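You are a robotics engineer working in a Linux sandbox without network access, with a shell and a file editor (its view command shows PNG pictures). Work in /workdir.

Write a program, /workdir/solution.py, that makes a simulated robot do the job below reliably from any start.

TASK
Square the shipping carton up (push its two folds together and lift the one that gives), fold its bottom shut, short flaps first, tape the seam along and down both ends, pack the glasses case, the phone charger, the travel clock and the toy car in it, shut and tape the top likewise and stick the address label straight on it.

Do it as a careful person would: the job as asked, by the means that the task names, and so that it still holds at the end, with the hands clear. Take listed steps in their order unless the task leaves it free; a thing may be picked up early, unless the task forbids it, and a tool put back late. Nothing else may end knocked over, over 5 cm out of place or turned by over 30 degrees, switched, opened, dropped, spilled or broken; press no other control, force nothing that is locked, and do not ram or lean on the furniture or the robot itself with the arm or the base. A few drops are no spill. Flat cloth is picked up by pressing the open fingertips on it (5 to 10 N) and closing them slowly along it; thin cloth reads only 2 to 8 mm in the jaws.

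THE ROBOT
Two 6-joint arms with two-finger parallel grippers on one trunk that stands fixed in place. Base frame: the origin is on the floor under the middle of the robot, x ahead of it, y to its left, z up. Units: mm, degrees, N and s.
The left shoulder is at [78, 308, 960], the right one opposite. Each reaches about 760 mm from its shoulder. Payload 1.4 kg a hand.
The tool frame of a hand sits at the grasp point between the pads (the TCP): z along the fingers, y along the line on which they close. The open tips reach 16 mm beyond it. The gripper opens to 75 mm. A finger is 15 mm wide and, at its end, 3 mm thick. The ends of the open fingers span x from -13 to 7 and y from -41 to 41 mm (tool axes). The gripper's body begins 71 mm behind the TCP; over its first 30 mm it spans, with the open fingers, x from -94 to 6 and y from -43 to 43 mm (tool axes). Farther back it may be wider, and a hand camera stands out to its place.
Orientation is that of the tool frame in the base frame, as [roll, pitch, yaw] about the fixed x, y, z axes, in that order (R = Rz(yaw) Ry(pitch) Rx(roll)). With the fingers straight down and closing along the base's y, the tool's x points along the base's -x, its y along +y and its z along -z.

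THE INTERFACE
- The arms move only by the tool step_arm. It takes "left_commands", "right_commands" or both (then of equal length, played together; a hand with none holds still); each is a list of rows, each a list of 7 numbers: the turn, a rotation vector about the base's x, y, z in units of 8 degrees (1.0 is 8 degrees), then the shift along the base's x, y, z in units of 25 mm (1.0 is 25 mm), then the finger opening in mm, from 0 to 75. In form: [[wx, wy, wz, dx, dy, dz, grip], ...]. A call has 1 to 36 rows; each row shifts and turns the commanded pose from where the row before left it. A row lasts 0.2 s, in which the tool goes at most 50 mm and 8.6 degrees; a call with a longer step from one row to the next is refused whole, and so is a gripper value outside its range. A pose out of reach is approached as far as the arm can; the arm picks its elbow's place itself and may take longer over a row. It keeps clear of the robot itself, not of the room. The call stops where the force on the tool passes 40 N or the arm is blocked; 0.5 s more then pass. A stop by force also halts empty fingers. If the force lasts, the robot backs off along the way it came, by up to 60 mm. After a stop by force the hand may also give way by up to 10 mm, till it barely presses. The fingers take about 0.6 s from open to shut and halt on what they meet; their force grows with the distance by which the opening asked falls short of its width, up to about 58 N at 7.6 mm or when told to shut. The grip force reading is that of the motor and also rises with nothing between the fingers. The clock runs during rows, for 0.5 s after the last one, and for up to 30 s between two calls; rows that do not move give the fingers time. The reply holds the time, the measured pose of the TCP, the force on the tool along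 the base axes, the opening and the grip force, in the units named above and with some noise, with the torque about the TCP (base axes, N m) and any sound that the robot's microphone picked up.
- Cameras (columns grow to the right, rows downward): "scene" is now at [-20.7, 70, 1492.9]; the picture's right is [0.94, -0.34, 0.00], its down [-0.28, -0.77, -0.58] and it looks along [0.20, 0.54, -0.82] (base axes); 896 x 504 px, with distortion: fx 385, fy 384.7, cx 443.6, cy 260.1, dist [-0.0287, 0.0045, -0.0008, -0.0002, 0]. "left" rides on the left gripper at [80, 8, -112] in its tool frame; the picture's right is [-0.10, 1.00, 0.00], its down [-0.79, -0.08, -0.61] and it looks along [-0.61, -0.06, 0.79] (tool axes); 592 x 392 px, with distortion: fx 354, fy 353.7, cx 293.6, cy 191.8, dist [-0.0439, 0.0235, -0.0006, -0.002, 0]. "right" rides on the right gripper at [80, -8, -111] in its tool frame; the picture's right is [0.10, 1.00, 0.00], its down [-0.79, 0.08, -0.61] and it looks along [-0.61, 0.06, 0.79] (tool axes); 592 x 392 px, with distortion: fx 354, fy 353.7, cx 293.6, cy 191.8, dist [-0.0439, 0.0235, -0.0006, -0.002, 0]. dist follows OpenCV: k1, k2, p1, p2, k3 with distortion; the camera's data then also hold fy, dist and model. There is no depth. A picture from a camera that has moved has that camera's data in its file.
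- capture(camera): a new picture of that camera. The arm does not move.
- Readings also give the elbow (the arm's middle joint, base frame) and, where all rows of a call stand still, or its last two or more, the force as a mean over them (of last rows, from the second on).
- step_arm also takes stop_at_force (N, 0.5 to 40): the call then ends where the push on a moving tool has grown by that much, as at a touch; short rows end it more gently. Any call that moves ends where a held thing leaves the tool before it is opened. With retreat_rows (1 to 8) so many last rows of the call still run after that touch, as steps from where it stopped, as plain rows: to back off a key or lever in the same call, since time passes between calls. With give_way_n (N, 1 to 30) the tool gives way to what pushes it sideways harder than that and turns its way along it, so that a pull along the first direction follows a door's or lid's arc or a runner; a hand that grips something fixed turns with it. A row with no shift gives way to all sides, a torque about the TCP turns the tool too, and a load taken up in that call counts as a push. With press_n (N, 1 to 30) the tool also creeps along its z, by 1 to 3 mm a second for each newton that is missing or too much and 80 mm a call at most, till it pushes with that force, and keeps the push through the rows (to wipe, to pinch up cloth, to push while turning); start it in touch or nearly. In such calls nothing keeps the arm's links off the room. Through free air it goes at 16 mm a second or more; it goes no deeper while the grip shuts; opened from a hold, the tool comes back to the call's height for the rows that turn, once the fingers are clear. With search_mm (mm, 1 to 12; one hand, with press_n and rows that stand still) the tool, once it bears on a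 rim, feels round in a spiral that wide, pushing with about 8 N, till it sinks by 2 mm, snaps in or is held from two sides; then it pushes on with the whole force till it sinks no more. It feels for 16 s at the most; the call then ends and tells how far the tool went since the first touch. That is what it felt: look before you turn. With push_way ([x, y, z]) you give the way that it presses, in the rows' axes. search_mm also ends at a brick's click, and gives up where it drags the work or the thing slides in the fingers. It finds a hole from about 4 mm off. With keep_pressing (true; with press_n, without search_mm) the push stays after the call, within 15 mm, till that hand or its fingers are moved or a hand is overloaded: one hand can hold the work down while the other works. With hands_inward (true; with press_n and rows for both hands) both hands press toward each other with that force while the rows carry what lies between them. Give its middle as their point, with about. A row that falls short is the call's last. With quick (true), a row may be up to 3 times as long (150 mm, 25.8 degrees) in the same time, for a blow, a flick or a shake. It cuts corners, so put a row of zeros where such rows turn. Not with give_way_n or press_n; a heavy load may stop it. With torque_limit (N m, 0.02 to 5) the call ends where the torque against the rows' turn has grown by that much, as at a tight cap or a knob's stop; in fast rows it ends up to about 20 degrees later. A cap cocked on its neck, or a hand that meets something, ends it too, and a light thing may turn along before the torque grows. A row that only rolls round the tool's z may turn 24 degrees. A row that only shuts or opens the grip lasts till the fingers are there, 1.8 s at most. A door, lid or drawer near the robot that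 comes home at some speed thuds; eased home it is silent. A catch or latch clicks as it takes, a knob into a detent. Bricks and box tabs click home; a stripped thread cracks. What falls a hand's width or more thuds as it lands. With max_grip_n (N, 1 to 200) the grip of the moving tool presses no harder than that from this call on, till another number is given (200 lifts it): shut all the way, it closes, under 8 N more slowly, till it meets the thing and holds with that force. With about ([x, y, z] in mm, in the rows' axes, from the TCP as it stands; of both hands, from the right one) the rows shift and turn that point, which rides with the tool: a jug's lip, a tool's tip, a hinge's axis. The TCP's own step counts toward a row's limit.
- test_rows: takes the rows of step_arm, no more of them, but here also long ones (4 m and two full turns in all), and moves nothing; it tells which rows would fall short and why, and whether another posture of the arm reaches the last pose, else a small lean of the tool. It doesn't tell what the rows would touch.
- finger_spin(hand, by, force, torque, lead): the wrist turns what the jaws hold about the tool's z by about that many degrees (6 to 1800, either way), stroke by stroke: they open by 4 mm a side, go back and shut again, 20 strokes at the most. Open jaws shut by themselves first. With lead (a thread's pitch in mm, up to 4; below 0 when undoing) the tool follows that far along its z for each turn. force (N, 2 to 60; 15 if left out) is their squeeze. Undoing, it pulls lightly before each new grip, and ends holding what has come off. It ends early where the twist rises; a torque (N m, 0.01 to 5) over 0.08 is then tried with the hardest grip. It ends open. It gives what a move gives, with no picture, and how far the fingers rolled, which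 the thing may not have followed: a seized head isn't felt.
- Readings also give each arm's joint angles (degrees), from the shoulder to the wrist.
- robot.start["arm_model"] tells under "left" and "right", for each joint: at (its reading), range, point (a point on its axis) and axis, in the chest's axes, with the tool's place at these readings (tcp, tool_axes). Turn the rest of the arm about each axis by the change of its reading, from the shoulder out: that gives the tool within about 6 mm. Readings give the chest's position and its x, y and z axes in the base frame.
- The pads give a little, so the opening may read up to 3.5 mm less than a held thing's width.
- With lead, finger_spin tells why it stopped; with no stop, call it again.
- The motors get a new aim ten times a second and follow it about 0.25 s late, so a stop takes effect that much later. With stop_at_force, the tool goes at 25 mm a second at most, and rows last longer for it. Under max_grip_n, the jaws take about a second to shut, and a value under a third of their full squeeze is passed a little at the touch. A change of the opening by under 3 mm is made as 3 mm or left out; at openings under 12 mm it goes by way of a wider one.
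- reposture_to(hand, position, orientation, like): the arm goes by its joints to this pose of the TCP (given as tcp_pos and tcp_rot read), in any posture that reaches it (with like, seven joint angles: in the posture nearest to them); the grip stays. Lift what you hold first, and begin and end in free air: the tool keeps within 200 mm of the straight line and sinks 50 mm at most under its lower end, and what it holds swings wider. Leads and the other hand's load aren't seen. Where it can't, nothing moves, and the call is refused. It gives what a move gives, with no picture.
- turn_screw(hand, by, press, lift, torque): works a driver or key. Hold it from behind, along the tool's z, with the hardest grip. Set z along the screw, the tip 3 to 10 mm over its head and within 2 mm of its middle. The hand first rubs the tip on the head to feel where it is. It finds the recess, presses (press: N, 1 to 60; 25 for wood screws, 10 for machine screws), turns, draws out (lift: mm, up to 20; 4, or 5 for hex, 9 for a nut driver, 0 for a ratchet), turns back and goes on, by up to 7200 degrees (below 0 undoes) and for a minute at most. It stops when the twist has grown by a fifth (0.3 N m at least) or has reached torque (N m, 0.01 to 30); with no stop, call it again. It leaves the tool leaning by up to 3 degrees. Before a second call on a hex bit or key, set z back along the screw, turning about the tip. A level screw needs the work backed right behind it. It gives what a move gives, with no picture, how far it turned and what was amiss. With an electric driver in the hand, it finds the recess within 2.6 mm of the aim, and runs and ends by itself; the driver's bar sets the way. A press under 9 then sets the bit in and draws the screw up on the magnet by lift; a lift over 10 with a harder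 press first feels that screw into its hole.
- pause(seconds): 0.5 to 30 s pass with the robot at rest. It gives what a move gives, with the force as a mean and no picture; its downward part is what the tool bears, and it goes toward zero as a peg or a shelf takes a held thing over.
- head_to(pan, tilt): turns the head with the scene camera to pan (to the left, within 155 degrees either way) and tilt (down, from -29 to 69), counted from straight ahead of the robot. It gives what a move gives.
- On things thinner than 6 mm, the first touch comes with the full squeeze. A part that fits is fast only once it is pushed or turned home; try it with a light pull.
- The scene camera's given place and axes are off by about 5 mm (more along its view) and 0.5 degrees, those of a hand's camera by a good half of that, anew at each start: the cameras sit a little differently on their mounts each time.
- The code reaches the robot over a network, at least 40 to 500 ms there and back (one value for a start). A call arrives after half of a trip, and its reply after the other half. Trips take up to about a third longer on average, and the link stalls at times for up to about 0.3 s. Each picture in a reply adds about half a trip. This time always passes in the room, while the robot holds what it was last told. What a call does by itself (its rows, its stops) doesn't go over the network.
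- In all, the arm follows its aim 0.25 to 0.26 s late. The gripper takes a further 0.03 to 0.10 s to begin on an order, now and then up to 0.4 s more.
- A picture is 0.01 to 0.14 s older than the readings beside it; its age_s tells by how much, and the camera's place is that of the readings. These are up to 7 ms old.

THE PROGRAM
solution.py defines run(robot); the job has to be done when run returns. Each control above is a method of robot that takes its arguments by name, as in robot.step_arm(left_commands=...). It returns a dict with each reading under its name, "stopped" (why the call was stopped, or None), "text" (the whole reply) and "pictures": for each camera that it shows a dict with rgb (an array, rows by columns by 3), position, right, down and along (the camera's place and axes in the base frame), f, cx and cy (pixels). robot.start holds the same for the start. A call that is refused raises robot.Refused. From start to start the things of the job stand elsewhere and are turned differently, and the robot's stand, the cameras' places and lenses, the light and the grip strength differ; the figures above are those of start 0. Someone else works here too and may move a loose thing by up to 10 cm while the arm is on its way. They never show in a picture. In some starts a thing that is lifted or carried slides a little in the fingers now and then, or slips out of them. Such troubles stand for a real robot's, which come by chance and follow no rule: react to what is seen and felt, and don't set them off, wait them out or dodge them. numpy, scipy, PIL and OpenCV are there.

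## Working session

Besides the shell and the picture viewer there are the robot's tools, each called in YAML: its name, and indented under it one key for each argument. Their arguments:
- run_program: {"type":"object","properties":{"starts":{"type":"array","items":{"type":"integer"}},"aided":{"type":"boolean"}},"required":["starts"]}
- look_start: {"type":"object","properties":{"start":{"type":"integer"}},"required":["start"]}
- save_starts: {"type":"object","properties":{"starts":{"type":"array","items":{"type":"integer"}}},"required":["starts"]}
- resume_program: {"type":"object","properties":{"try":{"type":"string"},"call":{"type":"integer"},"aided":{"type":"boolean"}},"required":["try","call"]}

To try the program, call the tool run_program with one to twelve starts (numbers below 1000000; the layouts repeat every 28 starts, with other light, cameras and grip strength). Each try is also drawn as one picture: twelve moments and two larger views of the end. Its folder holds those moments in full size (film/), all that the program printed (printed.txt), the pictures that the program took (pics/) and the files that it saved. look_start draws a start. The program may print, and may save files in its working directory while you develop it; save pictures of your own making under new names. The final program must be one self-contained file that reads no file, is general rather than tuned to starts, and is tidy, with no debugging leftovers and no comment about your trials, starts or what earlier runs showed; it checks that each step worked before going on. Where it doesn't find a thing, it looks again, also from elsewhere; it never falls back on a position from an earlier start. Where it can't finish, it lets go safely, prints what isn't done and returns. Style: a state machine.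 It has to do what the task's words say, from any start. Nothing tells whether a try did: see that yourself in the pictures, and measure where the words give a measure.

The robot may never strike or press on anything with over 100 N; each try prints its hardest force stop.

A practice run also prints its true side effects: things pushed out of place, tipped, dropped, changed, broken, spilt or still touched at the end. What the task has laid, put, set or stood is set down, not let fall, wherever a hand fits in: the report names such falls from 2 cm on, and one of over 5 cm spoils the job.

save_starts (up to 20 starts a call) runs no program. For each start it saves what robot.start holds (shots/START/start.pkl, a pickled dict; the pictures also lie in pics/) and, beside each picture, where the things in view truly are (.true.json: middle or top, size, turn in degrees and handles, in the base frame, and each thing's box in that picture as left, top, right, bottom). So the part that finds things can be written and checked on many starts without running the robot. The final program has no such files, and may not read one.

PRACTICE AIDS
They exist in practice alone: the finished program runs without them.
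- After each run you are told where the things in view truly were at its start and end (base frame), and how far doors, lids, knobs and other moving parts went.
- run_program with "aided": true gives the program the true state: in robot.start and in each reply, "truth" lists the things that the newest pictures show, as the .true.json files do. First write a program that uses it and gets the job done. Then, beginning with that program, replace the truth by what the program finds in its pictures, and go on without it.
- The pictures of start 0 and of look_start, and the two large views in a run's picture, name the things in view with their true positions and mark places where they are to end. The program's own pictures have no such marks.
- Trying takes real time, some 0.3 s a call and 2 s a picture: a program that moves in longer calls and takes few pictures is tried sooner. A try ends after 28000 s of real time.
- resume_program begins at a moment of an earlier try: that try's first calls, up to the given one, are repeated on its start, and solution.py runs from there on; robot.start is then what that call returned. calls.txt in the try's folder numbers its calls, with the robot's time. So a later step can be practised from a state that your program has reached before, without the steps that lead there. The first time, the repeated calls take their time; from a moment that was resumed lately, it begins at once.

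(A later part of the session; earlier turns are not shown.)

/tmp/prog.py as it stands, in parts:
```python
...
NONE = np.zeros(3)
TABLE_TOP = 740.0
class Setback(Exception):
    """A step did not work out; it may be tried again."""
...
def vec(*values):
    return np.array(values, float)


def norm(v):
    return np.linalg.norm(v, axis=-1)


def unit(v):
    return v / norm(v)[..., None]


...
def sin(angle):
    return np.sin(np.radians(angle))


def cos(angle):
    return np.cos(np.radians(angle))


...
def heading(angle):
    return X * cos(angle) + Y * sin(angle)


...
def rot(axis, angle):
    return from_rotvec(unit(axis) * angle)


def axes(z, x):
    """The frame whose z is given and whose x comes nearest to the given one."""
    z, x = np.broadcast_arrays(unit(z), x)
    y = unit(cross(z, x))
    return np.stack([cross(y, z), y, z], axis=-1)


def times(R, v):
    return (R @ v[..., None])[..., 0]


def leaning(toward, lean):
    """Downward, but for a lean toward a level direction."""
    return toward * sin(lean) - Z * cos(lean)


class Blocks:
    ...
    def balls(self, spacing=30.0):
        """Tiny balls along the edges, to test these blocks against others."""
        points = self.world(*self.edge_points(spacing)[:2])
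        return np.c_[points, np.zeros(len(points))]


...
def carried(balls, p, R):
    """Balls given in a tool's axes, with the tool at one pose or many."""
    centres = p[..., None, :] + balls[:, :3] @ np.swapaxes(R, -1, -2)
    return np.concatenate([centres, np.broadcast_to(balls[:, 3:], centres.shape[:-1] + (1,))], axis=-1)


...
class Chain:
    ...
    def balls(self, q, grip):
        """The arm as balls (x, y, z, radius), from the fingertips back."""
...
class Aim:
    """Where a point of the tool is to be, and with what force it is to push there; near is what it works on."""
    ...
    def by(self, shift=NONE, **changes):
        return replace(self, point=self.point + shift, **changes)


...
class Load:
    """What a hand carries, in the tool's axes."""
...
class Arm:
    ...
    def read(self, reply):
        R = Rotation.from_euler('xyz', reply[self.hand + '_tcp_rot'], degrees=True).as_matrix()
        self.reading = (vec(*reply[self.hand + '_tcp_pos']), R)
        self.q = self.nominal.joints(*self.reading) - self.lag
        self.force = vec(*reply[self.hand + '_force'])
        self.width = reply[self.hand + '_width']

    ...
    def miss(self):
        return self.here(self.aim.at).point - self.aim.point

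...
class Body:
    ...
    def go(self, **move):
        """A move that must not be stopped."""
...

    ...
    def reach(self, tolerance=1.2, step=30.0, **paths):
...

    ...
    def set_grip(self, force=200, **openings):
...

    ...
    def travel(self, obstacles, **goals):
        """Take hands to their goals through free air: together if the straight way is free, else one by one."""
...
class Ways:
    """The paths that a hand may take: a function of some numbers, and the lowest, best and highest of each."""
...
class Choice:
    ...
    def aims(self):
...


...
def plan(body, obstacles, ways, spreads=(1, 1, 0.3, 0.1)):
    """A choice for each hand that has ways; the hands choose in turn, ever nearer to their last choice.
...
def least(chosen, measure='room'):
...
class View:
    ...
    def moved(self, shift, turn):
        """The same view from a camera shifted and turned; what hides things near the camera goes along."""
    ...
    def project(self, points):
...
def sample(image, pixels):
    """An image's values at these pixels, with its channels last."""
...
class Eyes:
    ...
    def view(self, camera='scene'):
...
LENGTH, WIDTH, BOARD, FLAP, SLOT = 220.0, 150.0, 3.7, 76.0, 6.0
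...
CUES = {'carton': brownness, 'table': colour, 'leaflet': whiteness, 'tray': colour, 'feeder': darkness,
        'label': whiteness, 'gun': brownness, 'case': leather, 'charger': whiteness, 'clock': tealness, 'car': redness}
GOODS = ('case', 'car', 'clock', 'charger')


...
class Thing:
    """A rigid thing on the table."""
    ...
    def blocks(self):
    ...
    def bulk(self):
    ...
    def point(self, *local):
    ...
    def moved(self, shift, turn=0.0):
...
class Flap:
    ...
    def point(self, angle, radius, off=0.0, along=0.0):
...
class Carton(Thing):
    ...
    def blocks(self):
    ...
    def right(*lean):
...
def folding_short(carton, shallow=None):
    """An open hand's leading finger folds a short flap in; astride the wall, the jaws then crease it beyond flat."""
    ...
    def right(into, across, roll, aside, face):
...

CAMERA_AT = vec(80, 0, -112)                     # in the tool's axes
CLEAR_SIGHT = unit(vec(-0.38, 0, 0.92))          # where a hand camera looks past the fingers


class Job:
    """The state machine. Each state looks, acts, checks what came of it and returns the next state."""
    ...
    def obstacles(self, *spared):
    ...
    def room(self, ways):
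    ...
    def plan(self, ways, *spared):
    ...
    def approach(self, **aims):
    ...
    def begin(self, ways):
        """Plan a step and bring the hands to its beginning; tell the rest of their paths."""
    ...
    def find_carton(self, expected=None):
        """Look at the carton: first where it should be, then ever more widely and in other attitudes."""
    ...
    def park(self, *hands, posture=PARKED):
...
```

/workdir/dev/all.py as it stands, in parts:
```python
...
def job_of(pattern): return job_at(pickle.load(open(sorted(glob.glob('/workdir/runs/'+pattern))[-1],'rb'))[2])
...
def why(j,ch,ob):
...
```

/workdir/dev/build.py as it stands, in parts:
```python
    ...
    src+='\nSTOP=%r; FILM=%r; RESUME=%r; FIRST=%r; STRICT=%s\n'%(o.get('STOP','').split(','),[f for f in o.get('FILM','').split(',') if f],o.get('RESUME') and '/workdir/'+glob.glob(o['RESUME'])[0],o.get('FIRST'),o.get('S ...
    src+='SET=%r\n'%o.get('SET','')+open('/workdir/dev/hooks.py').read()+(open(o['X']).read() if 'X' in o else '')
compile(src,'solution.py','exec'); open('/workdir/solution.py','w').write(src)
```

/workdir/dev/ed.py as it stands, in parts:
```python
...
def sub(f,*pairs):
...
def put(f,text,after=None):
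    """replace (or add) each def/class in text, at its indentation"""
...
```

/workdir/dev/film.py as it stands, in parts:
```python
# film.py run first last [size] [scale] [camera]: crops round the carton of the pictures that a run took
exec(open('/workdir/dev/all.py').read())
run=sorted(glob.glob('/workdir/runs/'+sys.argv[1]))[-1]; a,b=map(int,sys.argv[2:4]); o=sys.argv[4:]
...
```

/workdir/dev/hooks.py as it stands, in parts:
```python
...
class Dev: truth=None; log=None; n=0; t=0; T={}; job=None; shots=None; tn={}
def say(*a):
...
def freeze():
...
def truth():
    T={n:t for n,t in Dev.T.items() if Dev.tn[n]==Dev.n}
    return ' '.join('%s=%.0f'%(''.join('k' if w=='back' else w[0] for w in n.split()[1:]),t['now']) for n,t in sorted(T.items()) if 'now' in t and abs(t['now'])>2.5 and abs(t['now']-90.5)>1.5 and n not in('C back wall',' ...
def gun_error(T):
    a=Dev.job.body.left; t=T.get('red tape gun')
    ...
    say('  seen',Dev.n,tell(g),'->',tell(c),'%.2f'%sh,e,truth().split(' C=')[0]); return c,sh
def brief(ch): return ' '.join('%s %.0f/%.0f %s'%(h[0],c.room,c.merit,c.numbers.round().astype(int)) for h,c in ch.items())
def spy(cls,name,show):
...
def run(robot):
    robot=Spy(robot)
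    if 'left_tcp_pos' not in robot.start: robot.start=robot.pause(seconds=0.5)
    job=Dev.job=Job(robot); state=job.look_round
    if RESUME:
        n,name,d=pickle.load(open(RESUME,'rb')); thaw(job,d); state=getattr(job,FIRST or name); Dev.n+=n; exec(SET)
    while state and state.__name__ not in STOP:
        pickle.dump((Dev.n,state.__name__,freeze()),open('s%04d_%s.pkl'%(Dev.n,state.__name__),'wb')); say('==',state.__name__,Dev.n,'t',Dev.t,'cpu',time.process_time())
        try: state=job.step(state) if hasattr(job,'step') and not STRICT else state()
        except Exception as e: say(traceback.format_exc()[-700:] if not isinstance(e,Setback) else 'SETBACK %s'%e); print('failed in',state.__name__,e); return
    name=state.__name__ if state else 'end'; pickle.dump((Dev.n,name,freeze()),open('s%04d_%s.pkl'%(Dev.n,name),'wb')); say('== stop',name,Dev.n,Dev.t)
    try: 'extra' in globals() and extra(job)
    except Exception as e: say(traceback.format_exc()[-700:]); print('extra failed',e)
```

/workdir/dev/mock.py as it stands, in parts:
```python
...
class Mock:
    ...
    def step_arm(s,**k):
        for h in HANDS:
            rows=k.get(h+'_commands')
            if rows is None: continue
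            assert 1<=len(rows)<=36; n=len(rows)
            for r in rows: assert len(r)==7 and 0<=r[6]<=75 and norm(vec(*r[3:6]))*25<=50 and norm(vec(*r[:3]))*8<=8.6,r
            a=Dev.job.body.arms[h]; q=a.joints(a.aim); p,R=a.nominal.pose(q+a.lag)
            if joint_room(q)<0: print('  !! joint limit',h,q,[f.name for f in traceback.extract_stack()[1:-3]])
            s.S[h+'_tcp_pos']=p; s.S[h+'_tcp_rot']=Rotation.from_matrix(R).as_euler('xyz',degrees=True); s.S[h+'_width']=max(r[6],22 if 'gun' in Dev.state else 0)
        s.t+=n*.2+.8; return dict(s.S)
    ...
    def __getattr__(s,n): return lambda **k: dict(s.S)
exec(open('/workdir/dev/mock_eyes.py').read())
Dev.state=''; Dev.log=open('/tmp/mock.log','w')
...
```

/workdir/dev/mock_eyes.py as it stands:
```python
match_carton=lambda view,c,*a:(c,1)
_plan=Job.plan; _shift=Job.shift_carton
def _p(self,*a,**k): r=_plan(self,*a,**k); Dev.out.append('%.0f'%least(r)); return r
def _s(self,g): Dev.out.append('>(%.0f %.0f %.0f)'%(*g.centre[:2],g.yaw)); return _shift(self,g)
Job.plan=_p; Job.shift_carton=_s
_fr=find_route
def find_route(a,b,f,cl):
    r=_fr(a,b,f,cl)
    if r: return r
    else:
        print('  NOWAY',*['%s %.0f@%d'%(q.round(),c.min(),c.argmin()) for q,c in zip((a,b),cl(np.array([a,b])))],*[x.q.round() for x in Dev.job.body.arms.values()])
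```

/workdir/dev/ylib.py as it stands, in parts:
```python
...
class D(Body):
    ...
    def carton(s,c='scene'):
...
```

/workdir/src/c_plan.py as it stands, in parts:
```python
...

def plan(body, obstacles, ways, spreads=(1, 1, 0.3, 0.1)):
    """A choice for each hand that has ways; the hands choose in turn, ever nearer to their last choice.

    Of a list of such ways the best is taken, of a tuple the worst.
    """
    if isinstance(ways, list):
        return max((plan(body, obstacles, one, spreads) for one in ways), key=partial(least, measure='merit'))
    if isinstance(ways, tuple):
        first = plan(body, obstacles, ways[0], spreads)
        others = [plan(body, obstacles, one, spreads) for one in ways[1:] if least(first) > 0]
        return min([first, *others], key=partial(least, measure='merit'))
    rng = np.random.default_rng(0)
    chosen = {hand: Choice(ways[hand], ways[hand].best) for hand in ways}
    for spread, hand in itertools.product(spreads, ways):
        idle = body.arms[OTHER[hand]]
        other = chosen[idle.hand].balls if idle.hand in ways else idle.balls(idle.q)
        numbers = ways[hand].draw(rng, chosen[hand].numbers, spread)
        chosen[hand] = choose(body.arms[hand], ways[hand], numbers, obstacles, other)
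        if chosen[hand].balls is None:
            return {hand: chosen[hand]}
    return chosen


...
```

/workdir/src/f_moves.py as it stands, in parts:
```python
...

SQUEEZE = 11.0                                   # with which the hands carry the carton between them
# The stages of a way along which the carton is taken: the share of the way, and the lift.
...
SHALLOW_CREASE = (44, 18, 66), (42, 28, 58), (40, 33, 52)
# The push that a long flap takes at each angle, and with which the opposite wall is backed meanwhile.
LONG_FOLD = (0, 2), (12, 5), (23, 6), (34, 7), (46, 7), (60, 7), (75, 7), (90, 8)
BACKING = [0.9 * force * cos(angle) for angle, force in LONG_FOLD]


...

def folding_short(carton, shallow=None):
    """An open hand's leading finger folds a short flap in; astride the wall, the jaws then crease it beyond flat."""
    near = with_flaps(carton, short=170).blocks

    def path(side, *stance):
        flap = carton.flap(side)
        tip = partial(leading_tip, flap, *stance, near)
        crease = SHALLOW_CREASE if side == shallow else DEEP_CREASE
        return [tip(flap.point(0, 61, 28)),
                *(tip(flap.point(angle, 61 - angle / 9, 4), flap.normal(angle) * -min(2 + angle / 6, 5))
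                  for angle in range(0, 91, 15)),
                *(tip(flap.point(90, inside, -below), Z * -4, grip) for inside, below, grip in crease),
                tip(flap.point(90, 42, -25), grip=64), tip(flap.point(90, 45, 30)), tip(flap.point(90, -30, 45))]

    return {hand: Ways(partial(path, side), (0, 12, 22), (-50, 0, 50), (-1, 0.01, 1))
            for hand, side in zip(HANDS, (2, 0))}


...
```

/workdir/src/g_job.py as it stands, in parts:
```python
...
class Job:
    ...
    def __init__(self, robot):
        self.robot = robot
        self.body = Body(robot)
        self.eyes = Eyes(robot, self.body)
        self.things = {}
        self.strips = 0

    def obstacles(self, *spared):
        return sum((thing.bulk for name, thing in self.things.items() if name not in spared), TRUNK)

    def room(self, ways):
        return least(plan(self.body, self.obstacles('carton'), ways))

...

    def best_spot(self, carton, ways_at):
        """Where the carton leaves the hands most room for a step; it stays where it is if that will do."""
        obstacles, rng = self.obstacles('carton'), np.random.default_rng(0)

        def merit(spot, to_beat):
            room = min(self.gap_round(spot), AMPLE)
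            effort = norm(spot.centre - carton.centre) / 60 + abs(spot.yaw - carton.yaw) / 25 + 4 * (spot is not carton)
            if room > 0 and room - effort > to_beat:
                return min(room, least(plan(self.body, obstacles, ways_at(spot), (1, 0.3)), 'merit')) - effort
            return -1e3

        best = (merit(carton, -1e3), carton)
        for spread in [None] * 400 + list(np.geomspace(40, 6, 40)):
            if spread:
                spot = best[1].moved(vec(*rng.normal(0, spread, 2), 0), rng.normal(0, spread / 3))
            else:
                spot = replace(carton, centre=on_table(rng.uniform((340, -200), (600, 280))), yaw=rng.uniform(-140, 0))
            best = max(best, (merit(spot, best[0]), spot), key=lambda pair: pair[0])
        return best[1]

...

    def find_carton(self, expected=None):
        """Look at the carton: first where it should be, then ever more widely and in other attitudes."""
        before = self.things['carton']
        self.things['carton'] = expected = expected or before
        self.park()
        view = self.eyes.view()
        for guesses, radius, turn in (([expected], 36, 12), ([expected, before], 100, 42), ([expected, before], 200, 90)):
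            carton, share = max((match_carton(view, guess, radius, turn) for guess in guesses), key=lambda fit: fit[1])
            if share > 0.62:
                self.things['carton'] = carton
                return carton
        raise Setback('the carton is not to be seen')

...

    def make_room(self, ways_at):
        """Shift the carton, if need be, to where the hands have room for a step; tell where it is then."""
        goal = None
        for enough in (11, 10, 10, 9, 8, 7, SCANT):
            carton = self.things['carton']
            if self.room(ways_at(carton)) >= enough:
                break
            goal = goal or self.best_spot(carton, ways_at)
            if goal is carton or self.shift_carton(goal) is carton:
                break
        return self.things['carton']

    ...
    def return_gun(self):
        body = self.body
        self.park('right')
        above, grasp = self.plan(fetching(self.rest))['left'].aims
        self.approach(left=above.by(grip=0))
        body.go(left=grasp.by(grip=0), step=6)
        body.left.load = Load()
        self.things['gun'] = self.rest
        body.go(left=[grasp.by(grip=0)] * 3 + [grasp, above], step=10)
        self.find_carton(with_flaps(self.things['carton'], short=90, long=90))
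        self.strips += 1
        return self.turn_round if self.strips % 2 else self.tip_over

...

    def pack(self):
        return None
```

View /tmp/m.png

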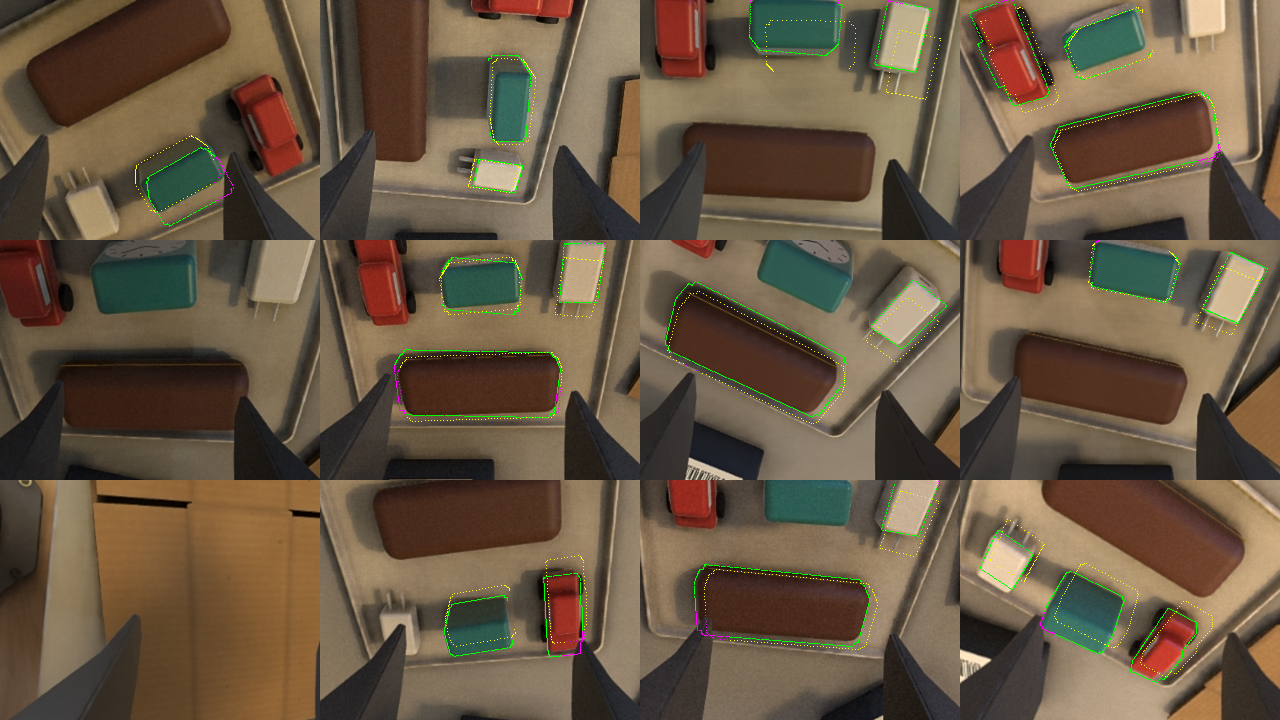

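```bash
cd /workdir && python3 - <<'E'
import sys; sys.path.insert(0,'dev')
from ed import *
sub('e_things',"GOODS = ('case', 'car', 'clock', 'charger')\n","")
put('e_things','''
def prong_lines(view, charger):
    """How clearly fine lines show where a charger has its prongs."""
    patch = np.array([[charger.point(x, y, 18) for x in range(-10, 11)] for y in range(26, 36, 2)])
    return abs(np.diff(sample(view.light, view.project(patch))[..., 1].mean(axis=0), 2)).mean()
''')
s=open('src/f_moves.py').read()
s+='''

def peering(hand, point):
    """A hand's camera looks down on a point, as steeply as may be."""
    def path(tilt_x, tilt_y, roll, distance):
        R = axes(X * sin(tilt_x) + Y * sin(tilt_y) - Z, heading(roll)) @ axes(CLEAR_SIGHT, X).T
        return [Aim(point, R, CAMERA_AT + CLEAR_SIGHT * distance, grip=75)]

    return {hand: Ways(path, (-30, 0, 30), (-30, 0, 30), (0, 180, 360), (200, 230, 330))}


@dataclass
class Stowage:
    """A good's place in the carton and its turn there, its width in the jaws, and how far off its middle they may hold it."""
    place: tuple
    turn: float
    width: float
    leeway: float


GOODS = {'charger': Stowage((-44, 30), 90, 30, 9), 'car': Stowage((56, 30), 90, 34, 5),
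         'case': Stowage((18, -36), 0, 54, 20), 'clock': Stowage((-3, 31), 90, 56, 0)}


def stowed(carton, name):
    return Thing(name, carton.point(*GOODS[name].place, 2 * BOARD - 4), carton.yaw + GOODS[name].turn)


def packing(carton, good, tray, packed):
    """The right hand takes a good off the tray and stands it in the carton; it leans so as to fit between the flaps."""
    stowage, goal = GOODS[good.name], stowed(carton, good.name)
    inside = sum((stowed(carton, name).bulk for name in packed), carton.blocks)
    wide, loose = min(75, stowage.width + 22), stowage.width + 10

    def path(lean, tilt, off, height, face, ends):
        along = heading(-stowage.turn)
        R = axes(leaning(along, lean), along * np.sign(face))
        at = times(np.swapaxes(R, -1, -2), -along * off - Z * height)
        pick = Aim(good.centre, rot(Z, good.yaw + 180 * (ends < 0)) @ R, at, grip=wide, near=tray.bulk)
        place = Aim(goal.centre + Z * (abs(sin(tilt)) * stowage.width / 2 - 1), rot(carton.R[:, 0], tilt) @ goal.R @ R, at,
                    grip=loose, near=inside)
        return [pick.by(Z * 30 - pick.R[..., 2] * 30), pick, place, place.by(Z * 190)]

    tall = good.blocks.balls(10)[:, 2].max() - TABLE_TOP
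    return {'right': Ways(path, (-35, 0, 35), (-14, 0, 14), (-stowage.leeway, 0, stowage.leeway),
                          (28, max(29, tall - 14), max(30, tall - 8)), (-1, 0.01, 1), (-1 * (good.name != 'charger'), 0.01, 1))}
'''
s=s.replace("SQUEEZE = 11.0 ","CAMERA_AT = vec(80, 0, -112)                     # in the tool's axes\nCLEAR_SIGHT = unit(vec(-0.38, 0, 0.92))          # where a hand camera looks past the fingers\nSQUEEZE = 11.0 ").replace("BACKING = [0.9 * force * cos(angle) for angle, force in LONG_FOLD]\n","").replace(", and with which the opposite wall is backed meanwhile.",".")
open('src/f_moves.py','w').write(s)
sub('g_job','''CAMERA_AT = vec(80, 0, -112)                     # in the tool's axes
CLEAR_SIGHT = unit(vec(-0.38, 0, 0.92))          # where a hand camera looks past the fingers


''','')
E
cat > /tmp/a.py <<'E'
exec(open('/workdir/dev/all.py').read())
j=job_of('068_start27/s0449*'); c0=j.things['carton']
for x,y,yaw in [(482,35,-60),(430,-50,-55),(420,-100,-60),(420,-100,-90),(400,0,-50),(380,50,-40),(450,-100,-30)]:
    c=replace(c0,centre=vec(x,y,740),yaw=yaw); packed=[]; print(x,y,yaw)
    for n in GOODS:
        ob=j.obstacles('carton','tray',n,*packed); ch=plan(j.body,ob,packing(c,j.things[n],j.things['tray'],packed)); print('  ',n,why(j,ch,ob)); packed.append(n)
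E
time python3 /tmp/a.py
```

```text
482 35 -60
   charger r[-24  14  -3  29   0   0] -15:lo2@3 -2:near30@2 8:ob6@1
   car r[-6 14  1 29  0  0] -23:lo2@3 -20:near25@2 -0:hi3@3
   case r[-1  9  1 28  0  0] -6:near25@2 22:ob8@1 23:lo2@3
   clock r[-13  14   0  40   0   0] -23:lo2@3 -0:hi3@3 13:near22@2
430 -50 -55
   charger r[ 6  7  1 29  0  0] 5:ob6@1 6:near30@2 20:hi3@3
   car r[ 4  7 -3 29  0  0] 1:ob7@1 1:near30@2
   case r[-3  2 -7 29  0  0] 0:near14@2 22:ob6@1
   clock r[ 0 14  0 49  0  0] 23:near13@2
420 -100 -60
   charger r[ 4  7  2 29  0  0] 5:ob6@1 7:near30@2
   car r[-1  2 -1 29  0  0] -1:ob7@1 0:near30@2 15:hi3@3
   case r[ 2 -5  4 29  0  0] 1:near14@2 14:hi3@3 22:ob8@1
   clock r[-5 14  0 48  0  0] 22:near12@2
420 -100 -90
   charger r[-30   2   4  29   0   0] 7:ob7@1 13:near30@2 20:hi5@0
   car r[ 1  7  0 29  0  0] -1:ob7@1 3:near30@2
   case r[-18  -9   0  29   0   1] 7:near27@2 10:ob27@0
   clock r[-9 11  0 45  0  0] 16:hi5@2 16:near14@2
400 0 -50
   charger r[ 6  7  1 29  0  0] 5:ob6@1 6:near30@2 12:hi3@3
   car r[ 4  7 -3 29  0  0] 1:near30@2 1:ob7@1 24:hi3@3
   case r[-3  2 -7 29  0  0] 0:near14@2 22:ob6@1
   clock r[ 0 14  0 49  0  0] 23:near13@2
380 50 -40
   charger r[ 5 10  2 29  0  0] 5:ob6@1 9:near27@2 19:lo2@3
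   car r[ 5  9 -2 29  0  0] 1:ob7@1 2:near27@2 18:lo2@3
   case r[ 1  3 -6 29  0  0] 0:near22@2 21:hi3@3 22:ob8@1
   clock r[-3 14  0 46 -1  0] 22:near12@2 24:lo2@3
450 -100 -30
   charger r[17  1  2 29  0  0] 5:ob6@1 7:near28@2
   car r[17  5  0 30  0  0] -1:ob6@1 -1:near14@2 18:lo2@3
   case r[11 -7  1 28  0  0] 3:near14@2 5:lo5@3 22:ob6@1
   clock r[-3 14  0 46 -1  0] 22:near12@2 23:hi3@3
real	0m1.388s
user	0m1.407s
sys	0m0.180s
```

```bash
cd /workdir && python3 - <<'E'
import sys; sys.path.insert(0,'dev')
from ed import *
put('f_moves','''
def packing(carton, good, others, packed):
    """The right hand takes a good from among others and stands it in the carton; it leans to fit between the flaps."""
    stowage, goal = GOODS[good.name], stowed(carton, good.name)
    inside = sum((stowed(carton, name).bulk for name in packed), carton.blocks)

    def path(lean, tilt, off, height, face, ends):
        along = heading(-stowage.turn)
        R = axes(leaning(along, lean), along * np.sign(face))
        at = times(np.swapaxes(R, -1, -2), -along * off - Z * height)
        pick = Aim(good.centre + Z * 4, rot(Z, good.yaw + 180 * (ends < 0)) @ R, at, grip=stowage.width + 18, near=others)
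        place = Aim(goal.centre + Z * (abs(sin(tilt)) * stowage.width / 2 + 3), rot(carton.R[:, 0], tilt) @ goal.R @ R, at,
                    grip=stowage.width + 8, near=inside)
        return [pick.by(Z * 30 - pick.R[..., 2] * 35), pick, place, place.by(Z * 184)]

    (x, y), height = stowage.place, max(29, good.blocks.balls(10)[:, 2].max() - TABLE_TOP - 14)
    return {'right': Ways(path, x / 2.2 + vec(-14, 0, 14), y / 3 + vec(-6, 0, 6), vec(-1, x / 60, 1) * stowage.leeway,
                          height + vec(-2, 0, 2), (-1, 0.01, 1), (-1 * (good.name != 'charger'), 0.01, 1))}
''')
sub('f_moves',"(18, -36)","(18, -33)")
E
sed -i "s/ob=j.obstacles('carton','tray',n,\*packed); ch=plan(j.body,ob,packing(c,j.things\[n\],j.things\['tray'\],packed))/ob=j.obstacles('carton','tray',*GOODS); ch=plan(j.body,ob,packing(c,j.things[n],sum((j.things[m].bulk for m in GOODS if m not in packed+[n]),j.things['tray'].bulk),packed))/" /tmp/a.py; time python3 /tmp/a.py
```

```text
482 35 -60
   charger r[-26  16  -4  29   0   0] -7:lo2@3 3:near30@2 19:hi3@3
   car r[17 16  4 29  0  0] -15:lo2@3 -3:near24@2 1:hi3@3
   case r[-1 -5 12 29  1  0] -55:hi3@3 -52:lo2@3 -8:near27@2
   clock r[-6 16  0 46  0  0] -15:lo2@3 3:hi3@3 21:near22@2
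430 -50 -55
   charger r[-30  15  -3  29   0   0] 19:near14@2 20:ob8@1 23:hi5@0
   car r[32 10  3 28  0  0] 10:near14@2 12:hi5@0
   case r[15 -5 17 29  0  0] 3:hi3@3 4:near14@2
   clock r[-1 13  0 46  0  0] 23:near13@2
420 -100 -60
   charger r[-30  15  -3  29   0   0] 19:near14@2 20:ob8@1 23:hi5@0
   car r[32 10  3 28  0  0] 10:near14@2 12:hi5@0
   case r[14 -6  6 29  0  0] 8:near11@2 9:hi3@3
   clock r[-1 13  0 46  0  0] 23:near13@2
420 -100 -90
   charger r[-31  10  -4  29   0   0] 20:ob10@1 20:near14@2 21:hi5@0
   car r[21 14  4 29  0  0] 7:near30@2
   case r[ 2 -6 -2 28  0  0] 8:near30@2 11:hi5@2
   clock r[ 0 14  0 47  0  0] 24:near13@2
400 0 -50
   charger r[-30  15  -3  29   0   0] 19:near14@2 20:ob8@1 23:hi5@0
   car r[33 12  3 28  0  0] 13:near14@2 18:lo5@0
   case r[ 9 -5 11 28  0  0] -8:hi3@3 4:near30@2
   clock r[-1 13  0 46  0  0] 23:near13@2
380 50 -40
   charger r[-29  13  -1  29   0   0] 19:near30@2 19:ob8@1 24:hi5@0
   car r[34 12  3 29  0  0] 14:near14@2 16:lo5@0
   case r[22 -5 18 28  0  0] -12:hi3@3 3:near14@2 24:lo2@3
   clock r[ 0 14  0 46  0  0] 24:near27@2
450 -100 -30
   charger r[-16  14  -4  29   0   0] 7:near27@2 22:ob11@1 22:hi3@3
   car r[33 10  1 29  0  0] 15:near14@2 17:lo5@0
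   case r[19 -9  7 29  0  0] 13:near11@2 16:hi3@3 16:ob27@0
   clock r[-3 14  0 46  0  0] 23:near12@2
real	0m1.331s
user	0m1.388s
sys	0m0.148s
```

```bash
cd /workdir && python3 - <<'E'
import sys; sys.path.insert(0,'dev')
from ed import *
sub('f_moves',"pick, place, place.by(Z * 184)]","pick, place, place.by(Z * 110),\n                place.by(Z * 184 - carton.R[:, 1] * max(0, y), R=rot(carton.R[:, 0], 12) @ goal.R @ R)]")
E
cat > /tmp/a.py <<'E'
exec(open('/workdir/dev/all.py').read())
j=job_of('068_start27/s0449*'); c0=j.things['carton']
for m in (1,-1):
  for g in GOODS.values(): g.place=(g.place[0],g.place[1]*m)
  for x,y,yaw in [(482,35,-60),(430,-50,-55),(420,-100,-60),(420,-100,-90),(400,0,-50),(380,50,-40),(450,-100,-30),(420,80,-45),(500,-60,-60)]:
    c=replace(c0,centre=vec(x,y,740),yaw=yaw); packed=[]; o=[]
    for n in GOODS:
        ob=j.obstacles('carton','tray',*GOODS); ch=plan(j.body,ob,packing(c,j.things[n],sum((j.things[m].bulk for m in GOODS if m not in packed+[n]),j.things['tray'].bulk),packed)); o.append(why(j,ch,ob).split(']')[1].split()[:1]); packed.append(n)
    print(m,x,y,yaw,*o)
E
python3 /tmp/a.py
```

```text
1 482 35 -60 ['10:near27@2'] ['-13:hi3@4'] ['-33:hi3@3'] ['-12:hi3@4']
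1 430 -50 -55 ['19:near14@2'] ['10:near14@2'] ['8:near30@2'] ['23:near13@2']
1 420 -100 -60 ['19:near14@2'] ['10:near14@2'] ['7:near30@2'] ['23:near13@2']
1 420 -100 -90 ['20:ob10@1'] ['7:near27@2'] ['8:near30@2'] ['24:near13@2']
1 400 0 -50 ['19:near14@2'] ['10:near14@2'] ['8:near30@2'] ['23:near13@2']
1 380 50 -40 ['19:near14@2'] ['10:near14@2'] ['8:near30@2'] ['23:near13@2']
1 450 -100 -30 ['7:near27@2'] ['15:near14@2'] ['13:near11@2'] ['24:near12@2']
1 420 80 -45 ['15:lo2@4'] ['14:near14@2'] ['-34:hi3@3'] ['0:hi3@4']
1 500 -60 -60 ['16:near14@2'] ['14:near14@2'] ['5:near14@2'] ['24:lo2@4']
-1 482 35 -60 ['6:near30@2'] ['-32:hi3@3'] ['0:near24@2'] ['-31:hi3@3']
-1 430 -50 -55 ['10:near30@2'] ['6:near30@2'] ['20:near14@2'] ['13:near30@2']
-1 420 -100 -60 ['7:near30@2'] ['7:near30@2'] ['20:near14@2'] ['14:near12@2']
-1 420 -100 -90 ['19:near30@2'] ['9:near30@2'] ['16:near27@2'] ['16:near12@2']
-1 400 0 -50 ['11:near30@2'] ['7:near30@2'] ['20:near14@2'] ['13:near30@2']
-1 380 50 -40 ['9:near30@2'] ['9:near14@2'] ['20:near14@2'] ['10:near12@2']
-1 450 -100 -30 ['7:near27@2'] ['13:near14@2'] ['20:near14@2'] ['14:hi3@3']
-1 420 80 -45 ['-4:hi3@3'] ['-19:hi3@3'] ['11:lo2@4'] ['-37:hi3@3']
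-1 500 -60 -60 ['9:near30@2'] ['9:near14@2'] ['20:near14@2'] ['-8:hi3@3']
```

```bash
cd /workdir && python3 - <<'E'
import sys; sys.path.insert(0,'dev')
from ed import *
sub('f_moves',"(18, -33)","(18, -29)","(-44, 30)","(-44, 31)","(56, 30)","(55, 31)","(-3, 31)","(-3, 35)")
sub('g_job',"def room(self, ways):\n        return least(plan(self.body, self.obstacles('carton'), ways))","def room(self, ways, *spared):\n        return least(plan(self.body, self.obstacles('carton', *spared), ways))",
"def best_spot(self, carton, ways_at):","def best_spot(self, carton, ways_at, *spared):","obstacles, rng = self.obstacles('carton'),","obstacles, rng = self.obstacles('carton', *spared),",
"def make_room(self, ways_at):","def make_room(self, ways_at, *spared):","self.room(ways_at(carton))","self.room(ways_at(carton), *spared)","self.best_spot(carton, ways_at)","self.best_spot(carton, ways_at, *spared)",
"        self.strips = 0\n","        self.strips = 0\n        self.packed = []\n")
put('g_job','''
    def look_closely(self, name, hand):
        """Look at a thing from just above it; if it is not there, look for it from farther off."""
        for _ in range(3):
            thing = self.things[name]
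            self.body.travel(self.obstacles(), **{hand: self.plan(peering(hand, thing.blocks.centre[0]))[hand].aims[0]})
            view = self.eyes.view(hand)
            score, thing = search(view, thing, CUES[name](view), [thing.centre], 21, thing.yaw + np.arange(-30, 31, 6), 3)
            if score > 0.45:
                self.things[name] = thing
                return view
            self.park()
            view = self.eyes.view()
            self.things[name] = search(view, thing, CUES[name](view), [thing.centre], 130, range(0, 360, 8), 4)[1]
        raise Setback(f'the {name} is not to be seen')
''','find_carton')
put('g_job','''
    def pack(self):
        body, waiting = self.body, [name for name in GOODS if name not in self.packed]
        name = waiting[0]

        def ways_at(spot, k=0):
            others = sum((self.things[other].bulk for other in waiting[k + 1:]), self.things['tray'].bulk)
            return packing(spot, self.things[waiting[k]], others, self.packed + waiting[:k])

        def check_hold():
            if abs(body.right.width - GOODS[name].width) > 9:
                raise Setback(f'the {name} is not in the hand')

        carton = self.make_room(lambda spot: tuple(ways_at(spot, k) for k in range(len(waiting))), 'tray', *waiting)
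        view = self.look_closely(name, 'right')
        if name == 'charger':
            self.things[name] = max((self.things[name].moved(NONE, turn) for turn in (0, 180)), key=partial(prong_lines, view))
        hover, pick, place, within, above = self.plan(ways_at(carton), 'tray', *waiting)['right'].aims
        self.approach(right=hover)
        body.reach(right=pick, step=12)
        body.set_grip(GENTLE, right=0)
        check_hold()
        body.right.load = Load(0.7, pick.at, carried(self.things.pop(name).bulk.balls(15), -pick.tcp @ pick.R, pick.R.T))
        body.go(right=pick.by(Z * 25, grip=0), step=10)
        self.approach(right=above.by(grip=0))
        body.go(right=[within.by(grip=0), place.by(grip=0)], step=10, rest=2)
        check_hold()
        if body.right.miss()[2] > 15:
            raise Setback('the hand does not get down into the carton')
        body.right.load = Load()
        self.packed.append(name)
        body.set_grip(right=body.right.width + 11)
        body.go(right=[within.by(grip=None), above.by(grip=None)], step=14)
        self.find_carton()
        return self.pack if waiting[1:] else self.fold_short_flaps
''')
sub('g_job',"            self.body.travel(self.obstacles(), **{hand: self.plan(peering(hand, thing.blocks.centre[0]))[hand].aims[0]})\n","            self.begin(peering(hand, thing.blocks.centre[0], self.things['carton']))\n")
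sub('f_moves',"def peering(hand, point):","def peering(hand, point, carton):","CLEAR_SIGHT * distance, grip=75)","CLEAR_SIGHT * distance, grip=75, near=carton.blocks)",
"SQUEEZE = 11.0 ","GENTLE = 20.0                                    # the grip on the goods\nSQUEEZE = 11.0 ")
sub('dev/hooks.py',"def brief(ch)","""_search=search
def search(view,t,*a,**k):
    sc,f=_search(view,t,*a,**k)
    if Dev.n>50: say('  found',Dev.n,t.name,'%.2f'%sc,(f.centre-t.centre)[:2],'%.0f'%(f.yaw-t.yaw))
    return sc,f
def brief(ch)""","+gun_error(T)\n","+gun_error(T)+''.join(' %s=%d,%d,%d/%d/%d'%(n.split()[1],*t['centre'],t['yaw'],t['tilt']) for n,t in T.items() if n in('glasses case','phone charger','travel clock','toy car') and Dev.state=='pack' and moved(n,t))\ndef moved(n,t,last={}):\n    m=norm(last.get(n,NONE)-t['centre'])>1; last[n]=vec(*t['centre']); return m\n",
"        pickle.dump((Dev.n,state.__name__,freeze())","        Dev.state=state.__name__; pickle.dump((Dev.n,state.__name__,freeze())")
open('dev/mock_eyes.py','a').write("search=lambda view,t,*a:(1,t)\n")
sub('dev/mock.py',"max(r[6],22 if 'gun' in Dev.state else 0)","max(r[6],22 if 'gun' in Dev.state else list(GOODS.values())[min(3,len(Dev.job.packed))].width*(r[6]<1) if Dev.state=='pack' else 0)")
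E
python3 dev/build.py RESUME='runs/068_start27/s0449*' FILM=pack STOP=fold_short_flaps
```

```text
(no output)
```

resume_program:
  try: "068_start27"
  call: 449
  aided: true

```text
start 27: the program ran to its end; ended at 1057 s after 167 calls; force stops 0; side effects: none; picture: runs/069_start27/film.png
truly, at the start (base frame, mm): shipping carton middle [448.0, 25.0, 742.0], turned -88.0 degrees; glasses case middle [306.0, -433.0, 762.0], turned 170.0 degrees; shipping carton inside top [404.0, 24.0, 818.0], turned -88.0 degrees; phone charger middle [401.0, -361.0, 758.0], turned 164.0 degrees; travel clock middle [328.0, -342.0, 772.0], turned 173.0 degrees; toy car middle [252.0, -325.0, 763.0], turned 171.0 degrees; address label middle [514.0, -417.0, 815.0], turned -96.0 degrees; lost property tray middle [316.0, -388.0, 747.0], turned 168.0 degrees; shipping carton left bottom flap middle [362.0, 58.0, 748.0], turned to 0.0 degrees (shut 90.0, open 0.0); shipping carton front bottom flap middle [359.0, 22.0, 742.0], turned to 0.0 degrees (shut 90.0, open 0.0); shipping carton back bottom flap middle [364.0, -127.0, 751.0], turned to 0.0 degrees (shut 90.0, open 0.0); shipping carton right bottom flap middle [369.0, -162.0, 744.0], turned to -0.0 degrees (shut 90.0, open 0.0); shipping carton left wall middle [447.0, 60.0, 748.0], turned to 2.0 degrees (shut 90.0, open 0.0); shipping carton right wall middle [453.0, -160.0, 744.0], turned to 2.0 degrees (shut 90.0, open 0.0); label feeder middle [540.0, -420.0, 777.0], turned -96.0 degrees; shipping carton back wall middle [452.0, -125.0, 751.0], turned to 178.0 degrees (shut 90.0, open 0.0)
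truly, at the end (base frame, mm): shipping carton middle [442.0, -192.0, 792.0], turned 165.0 degrees; glasses case middle [476.0, -152.0, 765.0], turned 166.0 degrees; shipping carton inside top [462.0, -118.0, 748.0], turned 165.0 degrees; travel clock middle [463.0, -81.0, 772.0], turned 75.0 degrees; toy car middle [517.0, -102.0, 764.0], turned 73.0 degrees; address label middle [514.0, -417.0, 815.0], turned -96.0 degrees
truly, parts that move: shipping carton left bottom flap turns from 90 (shut) to 0 (open) degrees: 0 at the start, 0 to 90 on the way, 89.7 at the end; shipping carton front bottom flap turns from 90 (shut) to 0 (open) degrees: 0 at the start, 0 to 90.2 on the way, 90 at the end; shipping carton back bottom flap turns from 90 (shut) to 0 (open) degrees: 0 at the start, 0 to 90.3 on the way, 90 at the end; shipping carton right bottom flap turns from 90 (shut) to 0 (open) degrees: -0 at the start, -0 to 90 on the way, 89.8 at the end; shipping carton left wall turns from 90 (shut) to 0 (open) degrees: 2 at the start, 2 to 88.8 on the way, 88.8 at the end; shipping carton right wall turns from 90 (shut) to 0 (open) degrees: 2 at the start, 2 to 88.8 on the way, 88.8 at the end; shipping carton back wall turns from 90 (shut) to 0 (open) degrees: 178 at the start, 91.2 to 178 on the way, 91.2 at the end; shipping carton right top flap turns from 90 (shut) to 0 (open) degrees: -0 at the start, -0 to -0 on the way, -0 at the end
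```

```bash
cd /workdir && dev/L 27 150 | sed 's/ rw=89//'
```

```text
== pack 449 t 0 cpu 0.4
  plan l 25/24 [  5 -31   0   0   0] r 25/24 [ 8  0  0 -3  0]
455 perf l -4,-1,-8 p0 w56 r 0,-1,4 p0 w56 C=421,-4,792/120/90 case=306,-433,762/170/0 charger=401,-361,758/164/0 clock=328,-342,772/173/0 car=2
457 perf l -3,0,-8 p0 w3 r -1,-2,1 p0 w3 C=418,-6,792/120/90
459 perf l -3,0,-8 p0 w3 r -1,-2,1 p0 w3 C=418,-6,792/120/90
461 perf l -3,-1,-5 p0 w3 r -1,-2,3 p0 w3 C=419,-6,805/120/90
463 perf l -3,-1,-9 p0 w3 r -1,-3,0 p0 w3 C=418,-25,801/124/90
465 perf l -4,1,-8 p0 w3 r 0,-1,1 p0 w3 C=419,-42,802/128/90
467 perf l -5,1,-9 p0 w3 r -1,-2,1 p0 w3 C=417,-61,802/131/90
469 perf l -4,1,-10 p0 w3 r -1,-2,1 p0 w3 C=417,-79,802/134/90
471 perf l -4,0,-7 p0 w3 r -1,-3,2 p0 w3 C=418,-79,793/134/90
473 perf l -2,0,-7 p0 w40 r -2,-3,2 p0 w40 C=418,-79,792/134/90
475 perf l -1,-1,-6 p0 w40 r -1,-2,4 p0 w40 C=418,-79,792/134/90
  seen 478 (470 -25 -46.5) S c90 [0 0 0 0] -> (468 -26 -45.9) S c90 [0 0 0 0] 0.91 err [105. 107.   1.] -179.9 
  plan r 25/25 [ -1   2 233 224]
  found 482 charger 0.84 [ 0.1 -2.3] -0
  plan r 16/13 [-28  14  -4  29   0   0]
484 pack r 1,0,0 p0 w48  C=418,-79,792/134/90
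486 set_ r 0,0,-1 p0 w30  C=418,-79,792/134/90 charger=399,-361,758/164/0
488 pack r 2,-1,1 p0 w30  C=418,-79,792/134/90 charger=401,-362,785/164/0
494 pack r 2,0,2 p0 w30 C=418,-79,792/134/90 charger=458,32,879/44/14
496 pack r 1,3,3 p0 w30 C=418,-79,792/134/90 charger=457,35,770/44/14
498 set_ r 0,2,0 p0 w41 C=418,-79,792/134/90 charger=458,37,761/45/0
500 pack r 0,2,-2 p0 w41 C=418,-79,792/134/90 charger=456,35,761/46/0
502 pack r 1,2,1 p0 w41 C=418,-79,792/134/90
  seen 505 (468 -26 -45.9) S c90 [0 0 0 0] -> (468 -26 -45.8) S c90 [0 0 0 0] 0.91 err [105. 107.   1.] -179.8 
== pack 505 t 870.9 cpu 18.6
  plan r 25/25 [  0   0 180 230]
  found 508 car 0.71 [-2.1 -4. ] -2
  plan r 17/11 [33 11  0 29  0  0]
511 pack r -1,-1,1 p0 w52 C=418,-79,792/134/90
514 set_ r -1,1,-1 p0 w29 C=418,-79,792/134/90 car=250,-324,763/172/0
516 pack r 3,1,2 p0 w29 C=418,-79,792/134/90 car=254,-325,791/172/1
521 pack r -3,-1,-2 p0 w29  C=418,-79,792/134/90 car=524,-44,877/45/10
523 pack r -2,0,1 p0 w29 C=418,-79,792/134/90 car=524,-43,770/45/11
525 set_ r -5,-2,-4 p0 w40 C=418,-79,792/134/90 car=524,-42,764/46/5
527 pack r -3,-1,-6 p0 w40  C=418,-79,792/134/90 car=523,-43,764/45/5
529 pack r -3,0,-6 p0 w40 C=418,-79,792/134/90
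  seen 532 (468 -26 -45.8) S c90 [0 0 0 0] -> (468 -26 -45.9) S c90 [0 0 0 0] 0.91 err [105. 107.   1.] -179.9 
== pack 532 t 925.5 cpu 28.5
  plan l 25/24 [ 26 -26   0   0   1] r 25/25 [ 3  1  0 -1  0]
537 perf l 1,1,0 p0 w56 r 1,2,5 p0 w56 C=418,-79,792/134/90
539 perf l 1,1,1 p0 w3 r 0,1,2 p0 w3 C=419,-79,792/134/90 car=524,-42,764/45/5
541 perf l 1,1,1 p0 w3 r 0,1,2 p0 w3 C=419,-79,792/134/90
543 perf l 0,1,-1 p0 w3 r -1,2,1 p0 w3 C=417,-79,801/134/90 charger=454,36,770/46/1 car=522,-41,773/45/4
545 perf l -1,0,-4 p0 w3 r -2,1,1 p0 w3 C=420,-109,801/142/91 charger=442,9,768/54/1 car=519,-59,770/53/4
547 perf l -2,0,-3 p0 w3 r -2,2,1 p0 w3 C=425,-137,800/149/91 charger=431,-17,769/61/1 car=517,-74,771/60/4
549 perf l 0,-1,-2 p0 w3 r -2,1,2 p0 w3 C=433,-166,801/157/90 charger=423,-46,770/69/1 car=516,-91,772/68/4
551 perf l 0,-1,-2 p0 w3 r 0,1,1 p0 w3 C=442,-191,800/165/90 charger=416,-74,769/77/0 car=514,-106,772/76/4
553 perf l -1,-1,0 p0 w3 r 0,1,3 p0 w3 C=442,-192,792/165/90 car=514,-107,764/76/5
555 perf l 0,-1,0 p0 w40 r -1,1,1 p0 w40 C=442,-192,792/165/90
557 perf l -1,0,0 p0 w40 r 0,1,4 p0 w40 C=442,-192,792/165/90
  seen 560 (455 -119 -15.6) S c90 [0 0 0 0] -> (457 -119 -15.2) S c90 [0 0 0 0] 0.87 err [ 36. 148.   1.] -180.2 
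  plan r 25/25 [  0   0 180 230]
  found 563 case 0.64 [-4.1 -2.7] -0
  plan r 18/16 [ 11 -10   1  28   0   0]
565 pack r -4,2,0 p0 w72 C=442,-192,792/165/90
571 set_ r -3,1,0 p0 w54 C=442,-192,792/165/90
573 pack r -1,0,0 p0 w54 C=442,-192,792/165/90 case=308,-433,786/170/0
577 pack r 0,0,2 p0 w54 C=442,-192,792/165/90 case=478,-148,881/166/10
579 pack r 0,1,3 p0 w54 C=442,-192,792/165/90 case=477,-147,772/166/10
581 set_ r 0,1,1 p0 w65 C=442,-192,792/165/90 case=476,-150,765/166/0 car=517,-102,764/73/5
583 pack r 1,2,-1 p0 w65 C=442,-192,792/165/90
585 pack r 2,0,1 p0 w65 C=442,-192,792/165/90
  seen 588 (457 -119 -15.2) S c90 [0 0 0 0] -> (457 -119 -15.3) S c90 [0 0 0 0] 0.87 err [ 36. 147.   1.] -180.3 
== pack 588 t 1012.3 cpu 38.9
  plan r 25/25 [  0   0 180 230]
  found 591 clock 0.82 [ 2.1 -0.9] 5
  plan r 18/16 [ 0 13  0 45 -1  0]
593 pack r -2,2,-1 p0 w75 C=442,-192,792/165/90
597 set_ r 1,-1,2 p0 w56 C=442,-192,792/165/90
599 pack r 2,-1,2 p0 w56 C=442,-192,792/165/90 clock=328,-342,797/173/0
605 pack r 0,1,4 p0 w56 C=442,-192,792/165/90 clock=462,-88,892/75/13
607 pack r 0,0,8 p0 w56 C=442,-192,792/165/90 clock=461,-89,787/75/13
609 set_ r 0,3,9 p0 w67 C=442,-192,792/165/90 case=476,-152,765/166/0 clock=463,-81,772/75/0
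611 pack r -2,2,1 p0 w67 C=442,-192,792/165/90
613 pack r 0,0,3 p0 w67 C=442,-192,792/165/90
  seen 616 (457 -119 -15.3) S c90 [0 0 0 0] -> (457 -119 -15.4) S c90 [0 0 0 0] 0.83 err [ 36. 147.   1.] -180.4 
== stop fold_short_flaps 616 1056.5
```

```bash
cd /workdir && python3 - <<'E'
import sys; sys.path.insert(0,'dev')
from ed import *
sub('f_moves',"def folding_short(carton, shallow=None):","def folding_short(carton):","SHALLOW_CREASE if side == shallow else","SHALLOW_CREASE if side == 0 and any(carton.lower) else","stowage.width / 2 + 3)","stowage.width / 2)")
sub('c_plan',"spreads=(1, 1, 0.3, 0.1)","spreads=(1, 1, 1, 0.4, 0.25, 0.15, 0.08)")
sub('g_job',"return self.turn_round if self.strips % 2 else self.tip_over","return self.turn_round if self.strips % 2 else self.tip_over if self.strips == 2 else None")
E
python3 dev/build.py RESUME='runs/069_start27/s0616*' FILM=insist
```

```text
(no output)
```

resume_program:
  try: "069_start27"
  call: 616
  aided: true

```text
start 27: the program ran to its end; ended at 1526 s after 196 calls; force stops 0; side effects: none; picture: runs/070_start27/film.png
truly, at the start (base frame, mm): shipping carton middle [448.0, 25.0, 742.0], turned -88.0 degrees; glasses case middle [306.0, -433.0, 762.0], turned 170.0 degrees; shipping carton inside top [404.0, 24.0, 818.0], turned -88.0 degrees; phone charger middle [401.0, -361.0, 758.0], turned 164.0 degrees; travel clock middle [328.0, -342.0, 772.0], turned 173.0 degrees; toy car middle [252.0, -325.0, 763.0], turned 171.0 degrees; address label middle [514.0, -417.0, 815.0], turned -96.0 degrees; lost property tray middle [316.0, -388.0, 747.0], turned 168.0 degrees; shipping carton left bottom flap middle [362.0, 58.0, 748.0], turned to 0.0 degrees (shut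 90.0, open 0.0); shipping carton front bottom flap middle [359.0, 22.0, 742.0], turned to 0.0 degrees (shut 90.0, open 0.0); shipping carton back bottom flap middle [364.0, -127.0, 751.0], turned to 0.0 degrees (shut 90.0, open 0.0); shipping carton right bottom flap middle [369.0, -162.0, 744.0], turned to -0.0 degrees (shut 90.0, open 0.0); shipping carton left wall middle [447.0, 60.0, 748.0], turned to 2.0 degrees (shut 90.0, open 0.0); shipping carton right wall middle [453.0, -160.0, 744.0], turned to 2.0 degrees (shut 90.0, open 0.0); label feeder middle [540.0, -420.0, 777.0], turned -96.0 degrees; shipping carton back wall middle [452.0, -125.0, 751.0], turned to 178.0 degrees (shut 90.0, open 0.0)
truly, at the end (base frame, mm): shipping carton middle [564.0, -93.0, 793.0], turned -66.0 degrees; glasses case middle [509.0, -92.0, 765.0], turned -63.0 degrees; address label middle [514.0, -417.0, 815.0], turned -96.0 degrees
truly, parts that move: shipping carton left bottom flap turns from 90 (shut) to 0 (open) degrees: 0 at the start, 0 to 89.8 on the way, 89.7 at the end; shipping carton front bottom flap turns from 90 (shut) to 0 (open) degrees: 0 at the start, 0 to 90 on the way, 90 at the end; shipping carton back bottom flap turns from 90 (shut) to 0 (open) degrees: 0 at the start, 0 to 90.1 on the way, 90 at the end; shipping carton right bottom flap turns from 90 (shut) to 0 (open) degrees: -0 at the start, -0 to 89.8 on the way, 89.7 at the end; shipping carton left wall turns from 90 (shut) to 0 (open) degrees: 2 at the start, 2 to 91.1 on the way, 91.1 at the end; shipping carton right wall turns from 90 (shut) to 0 (open) degrees: 2 at the start, 2 to 91.1 on the way, 91.1 at the end; shipping carton back wall turns from 90 (shut) to 0 (open)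 degrees: 178 at the start, 88.9 to 178 on the way, 88.9 at the end; shipping carton back top flap turns from 90 (shut) to 0 (open) degrees: 1.2 at the start, -1.1 to 16.1 on the way, 1.7 at the end
```

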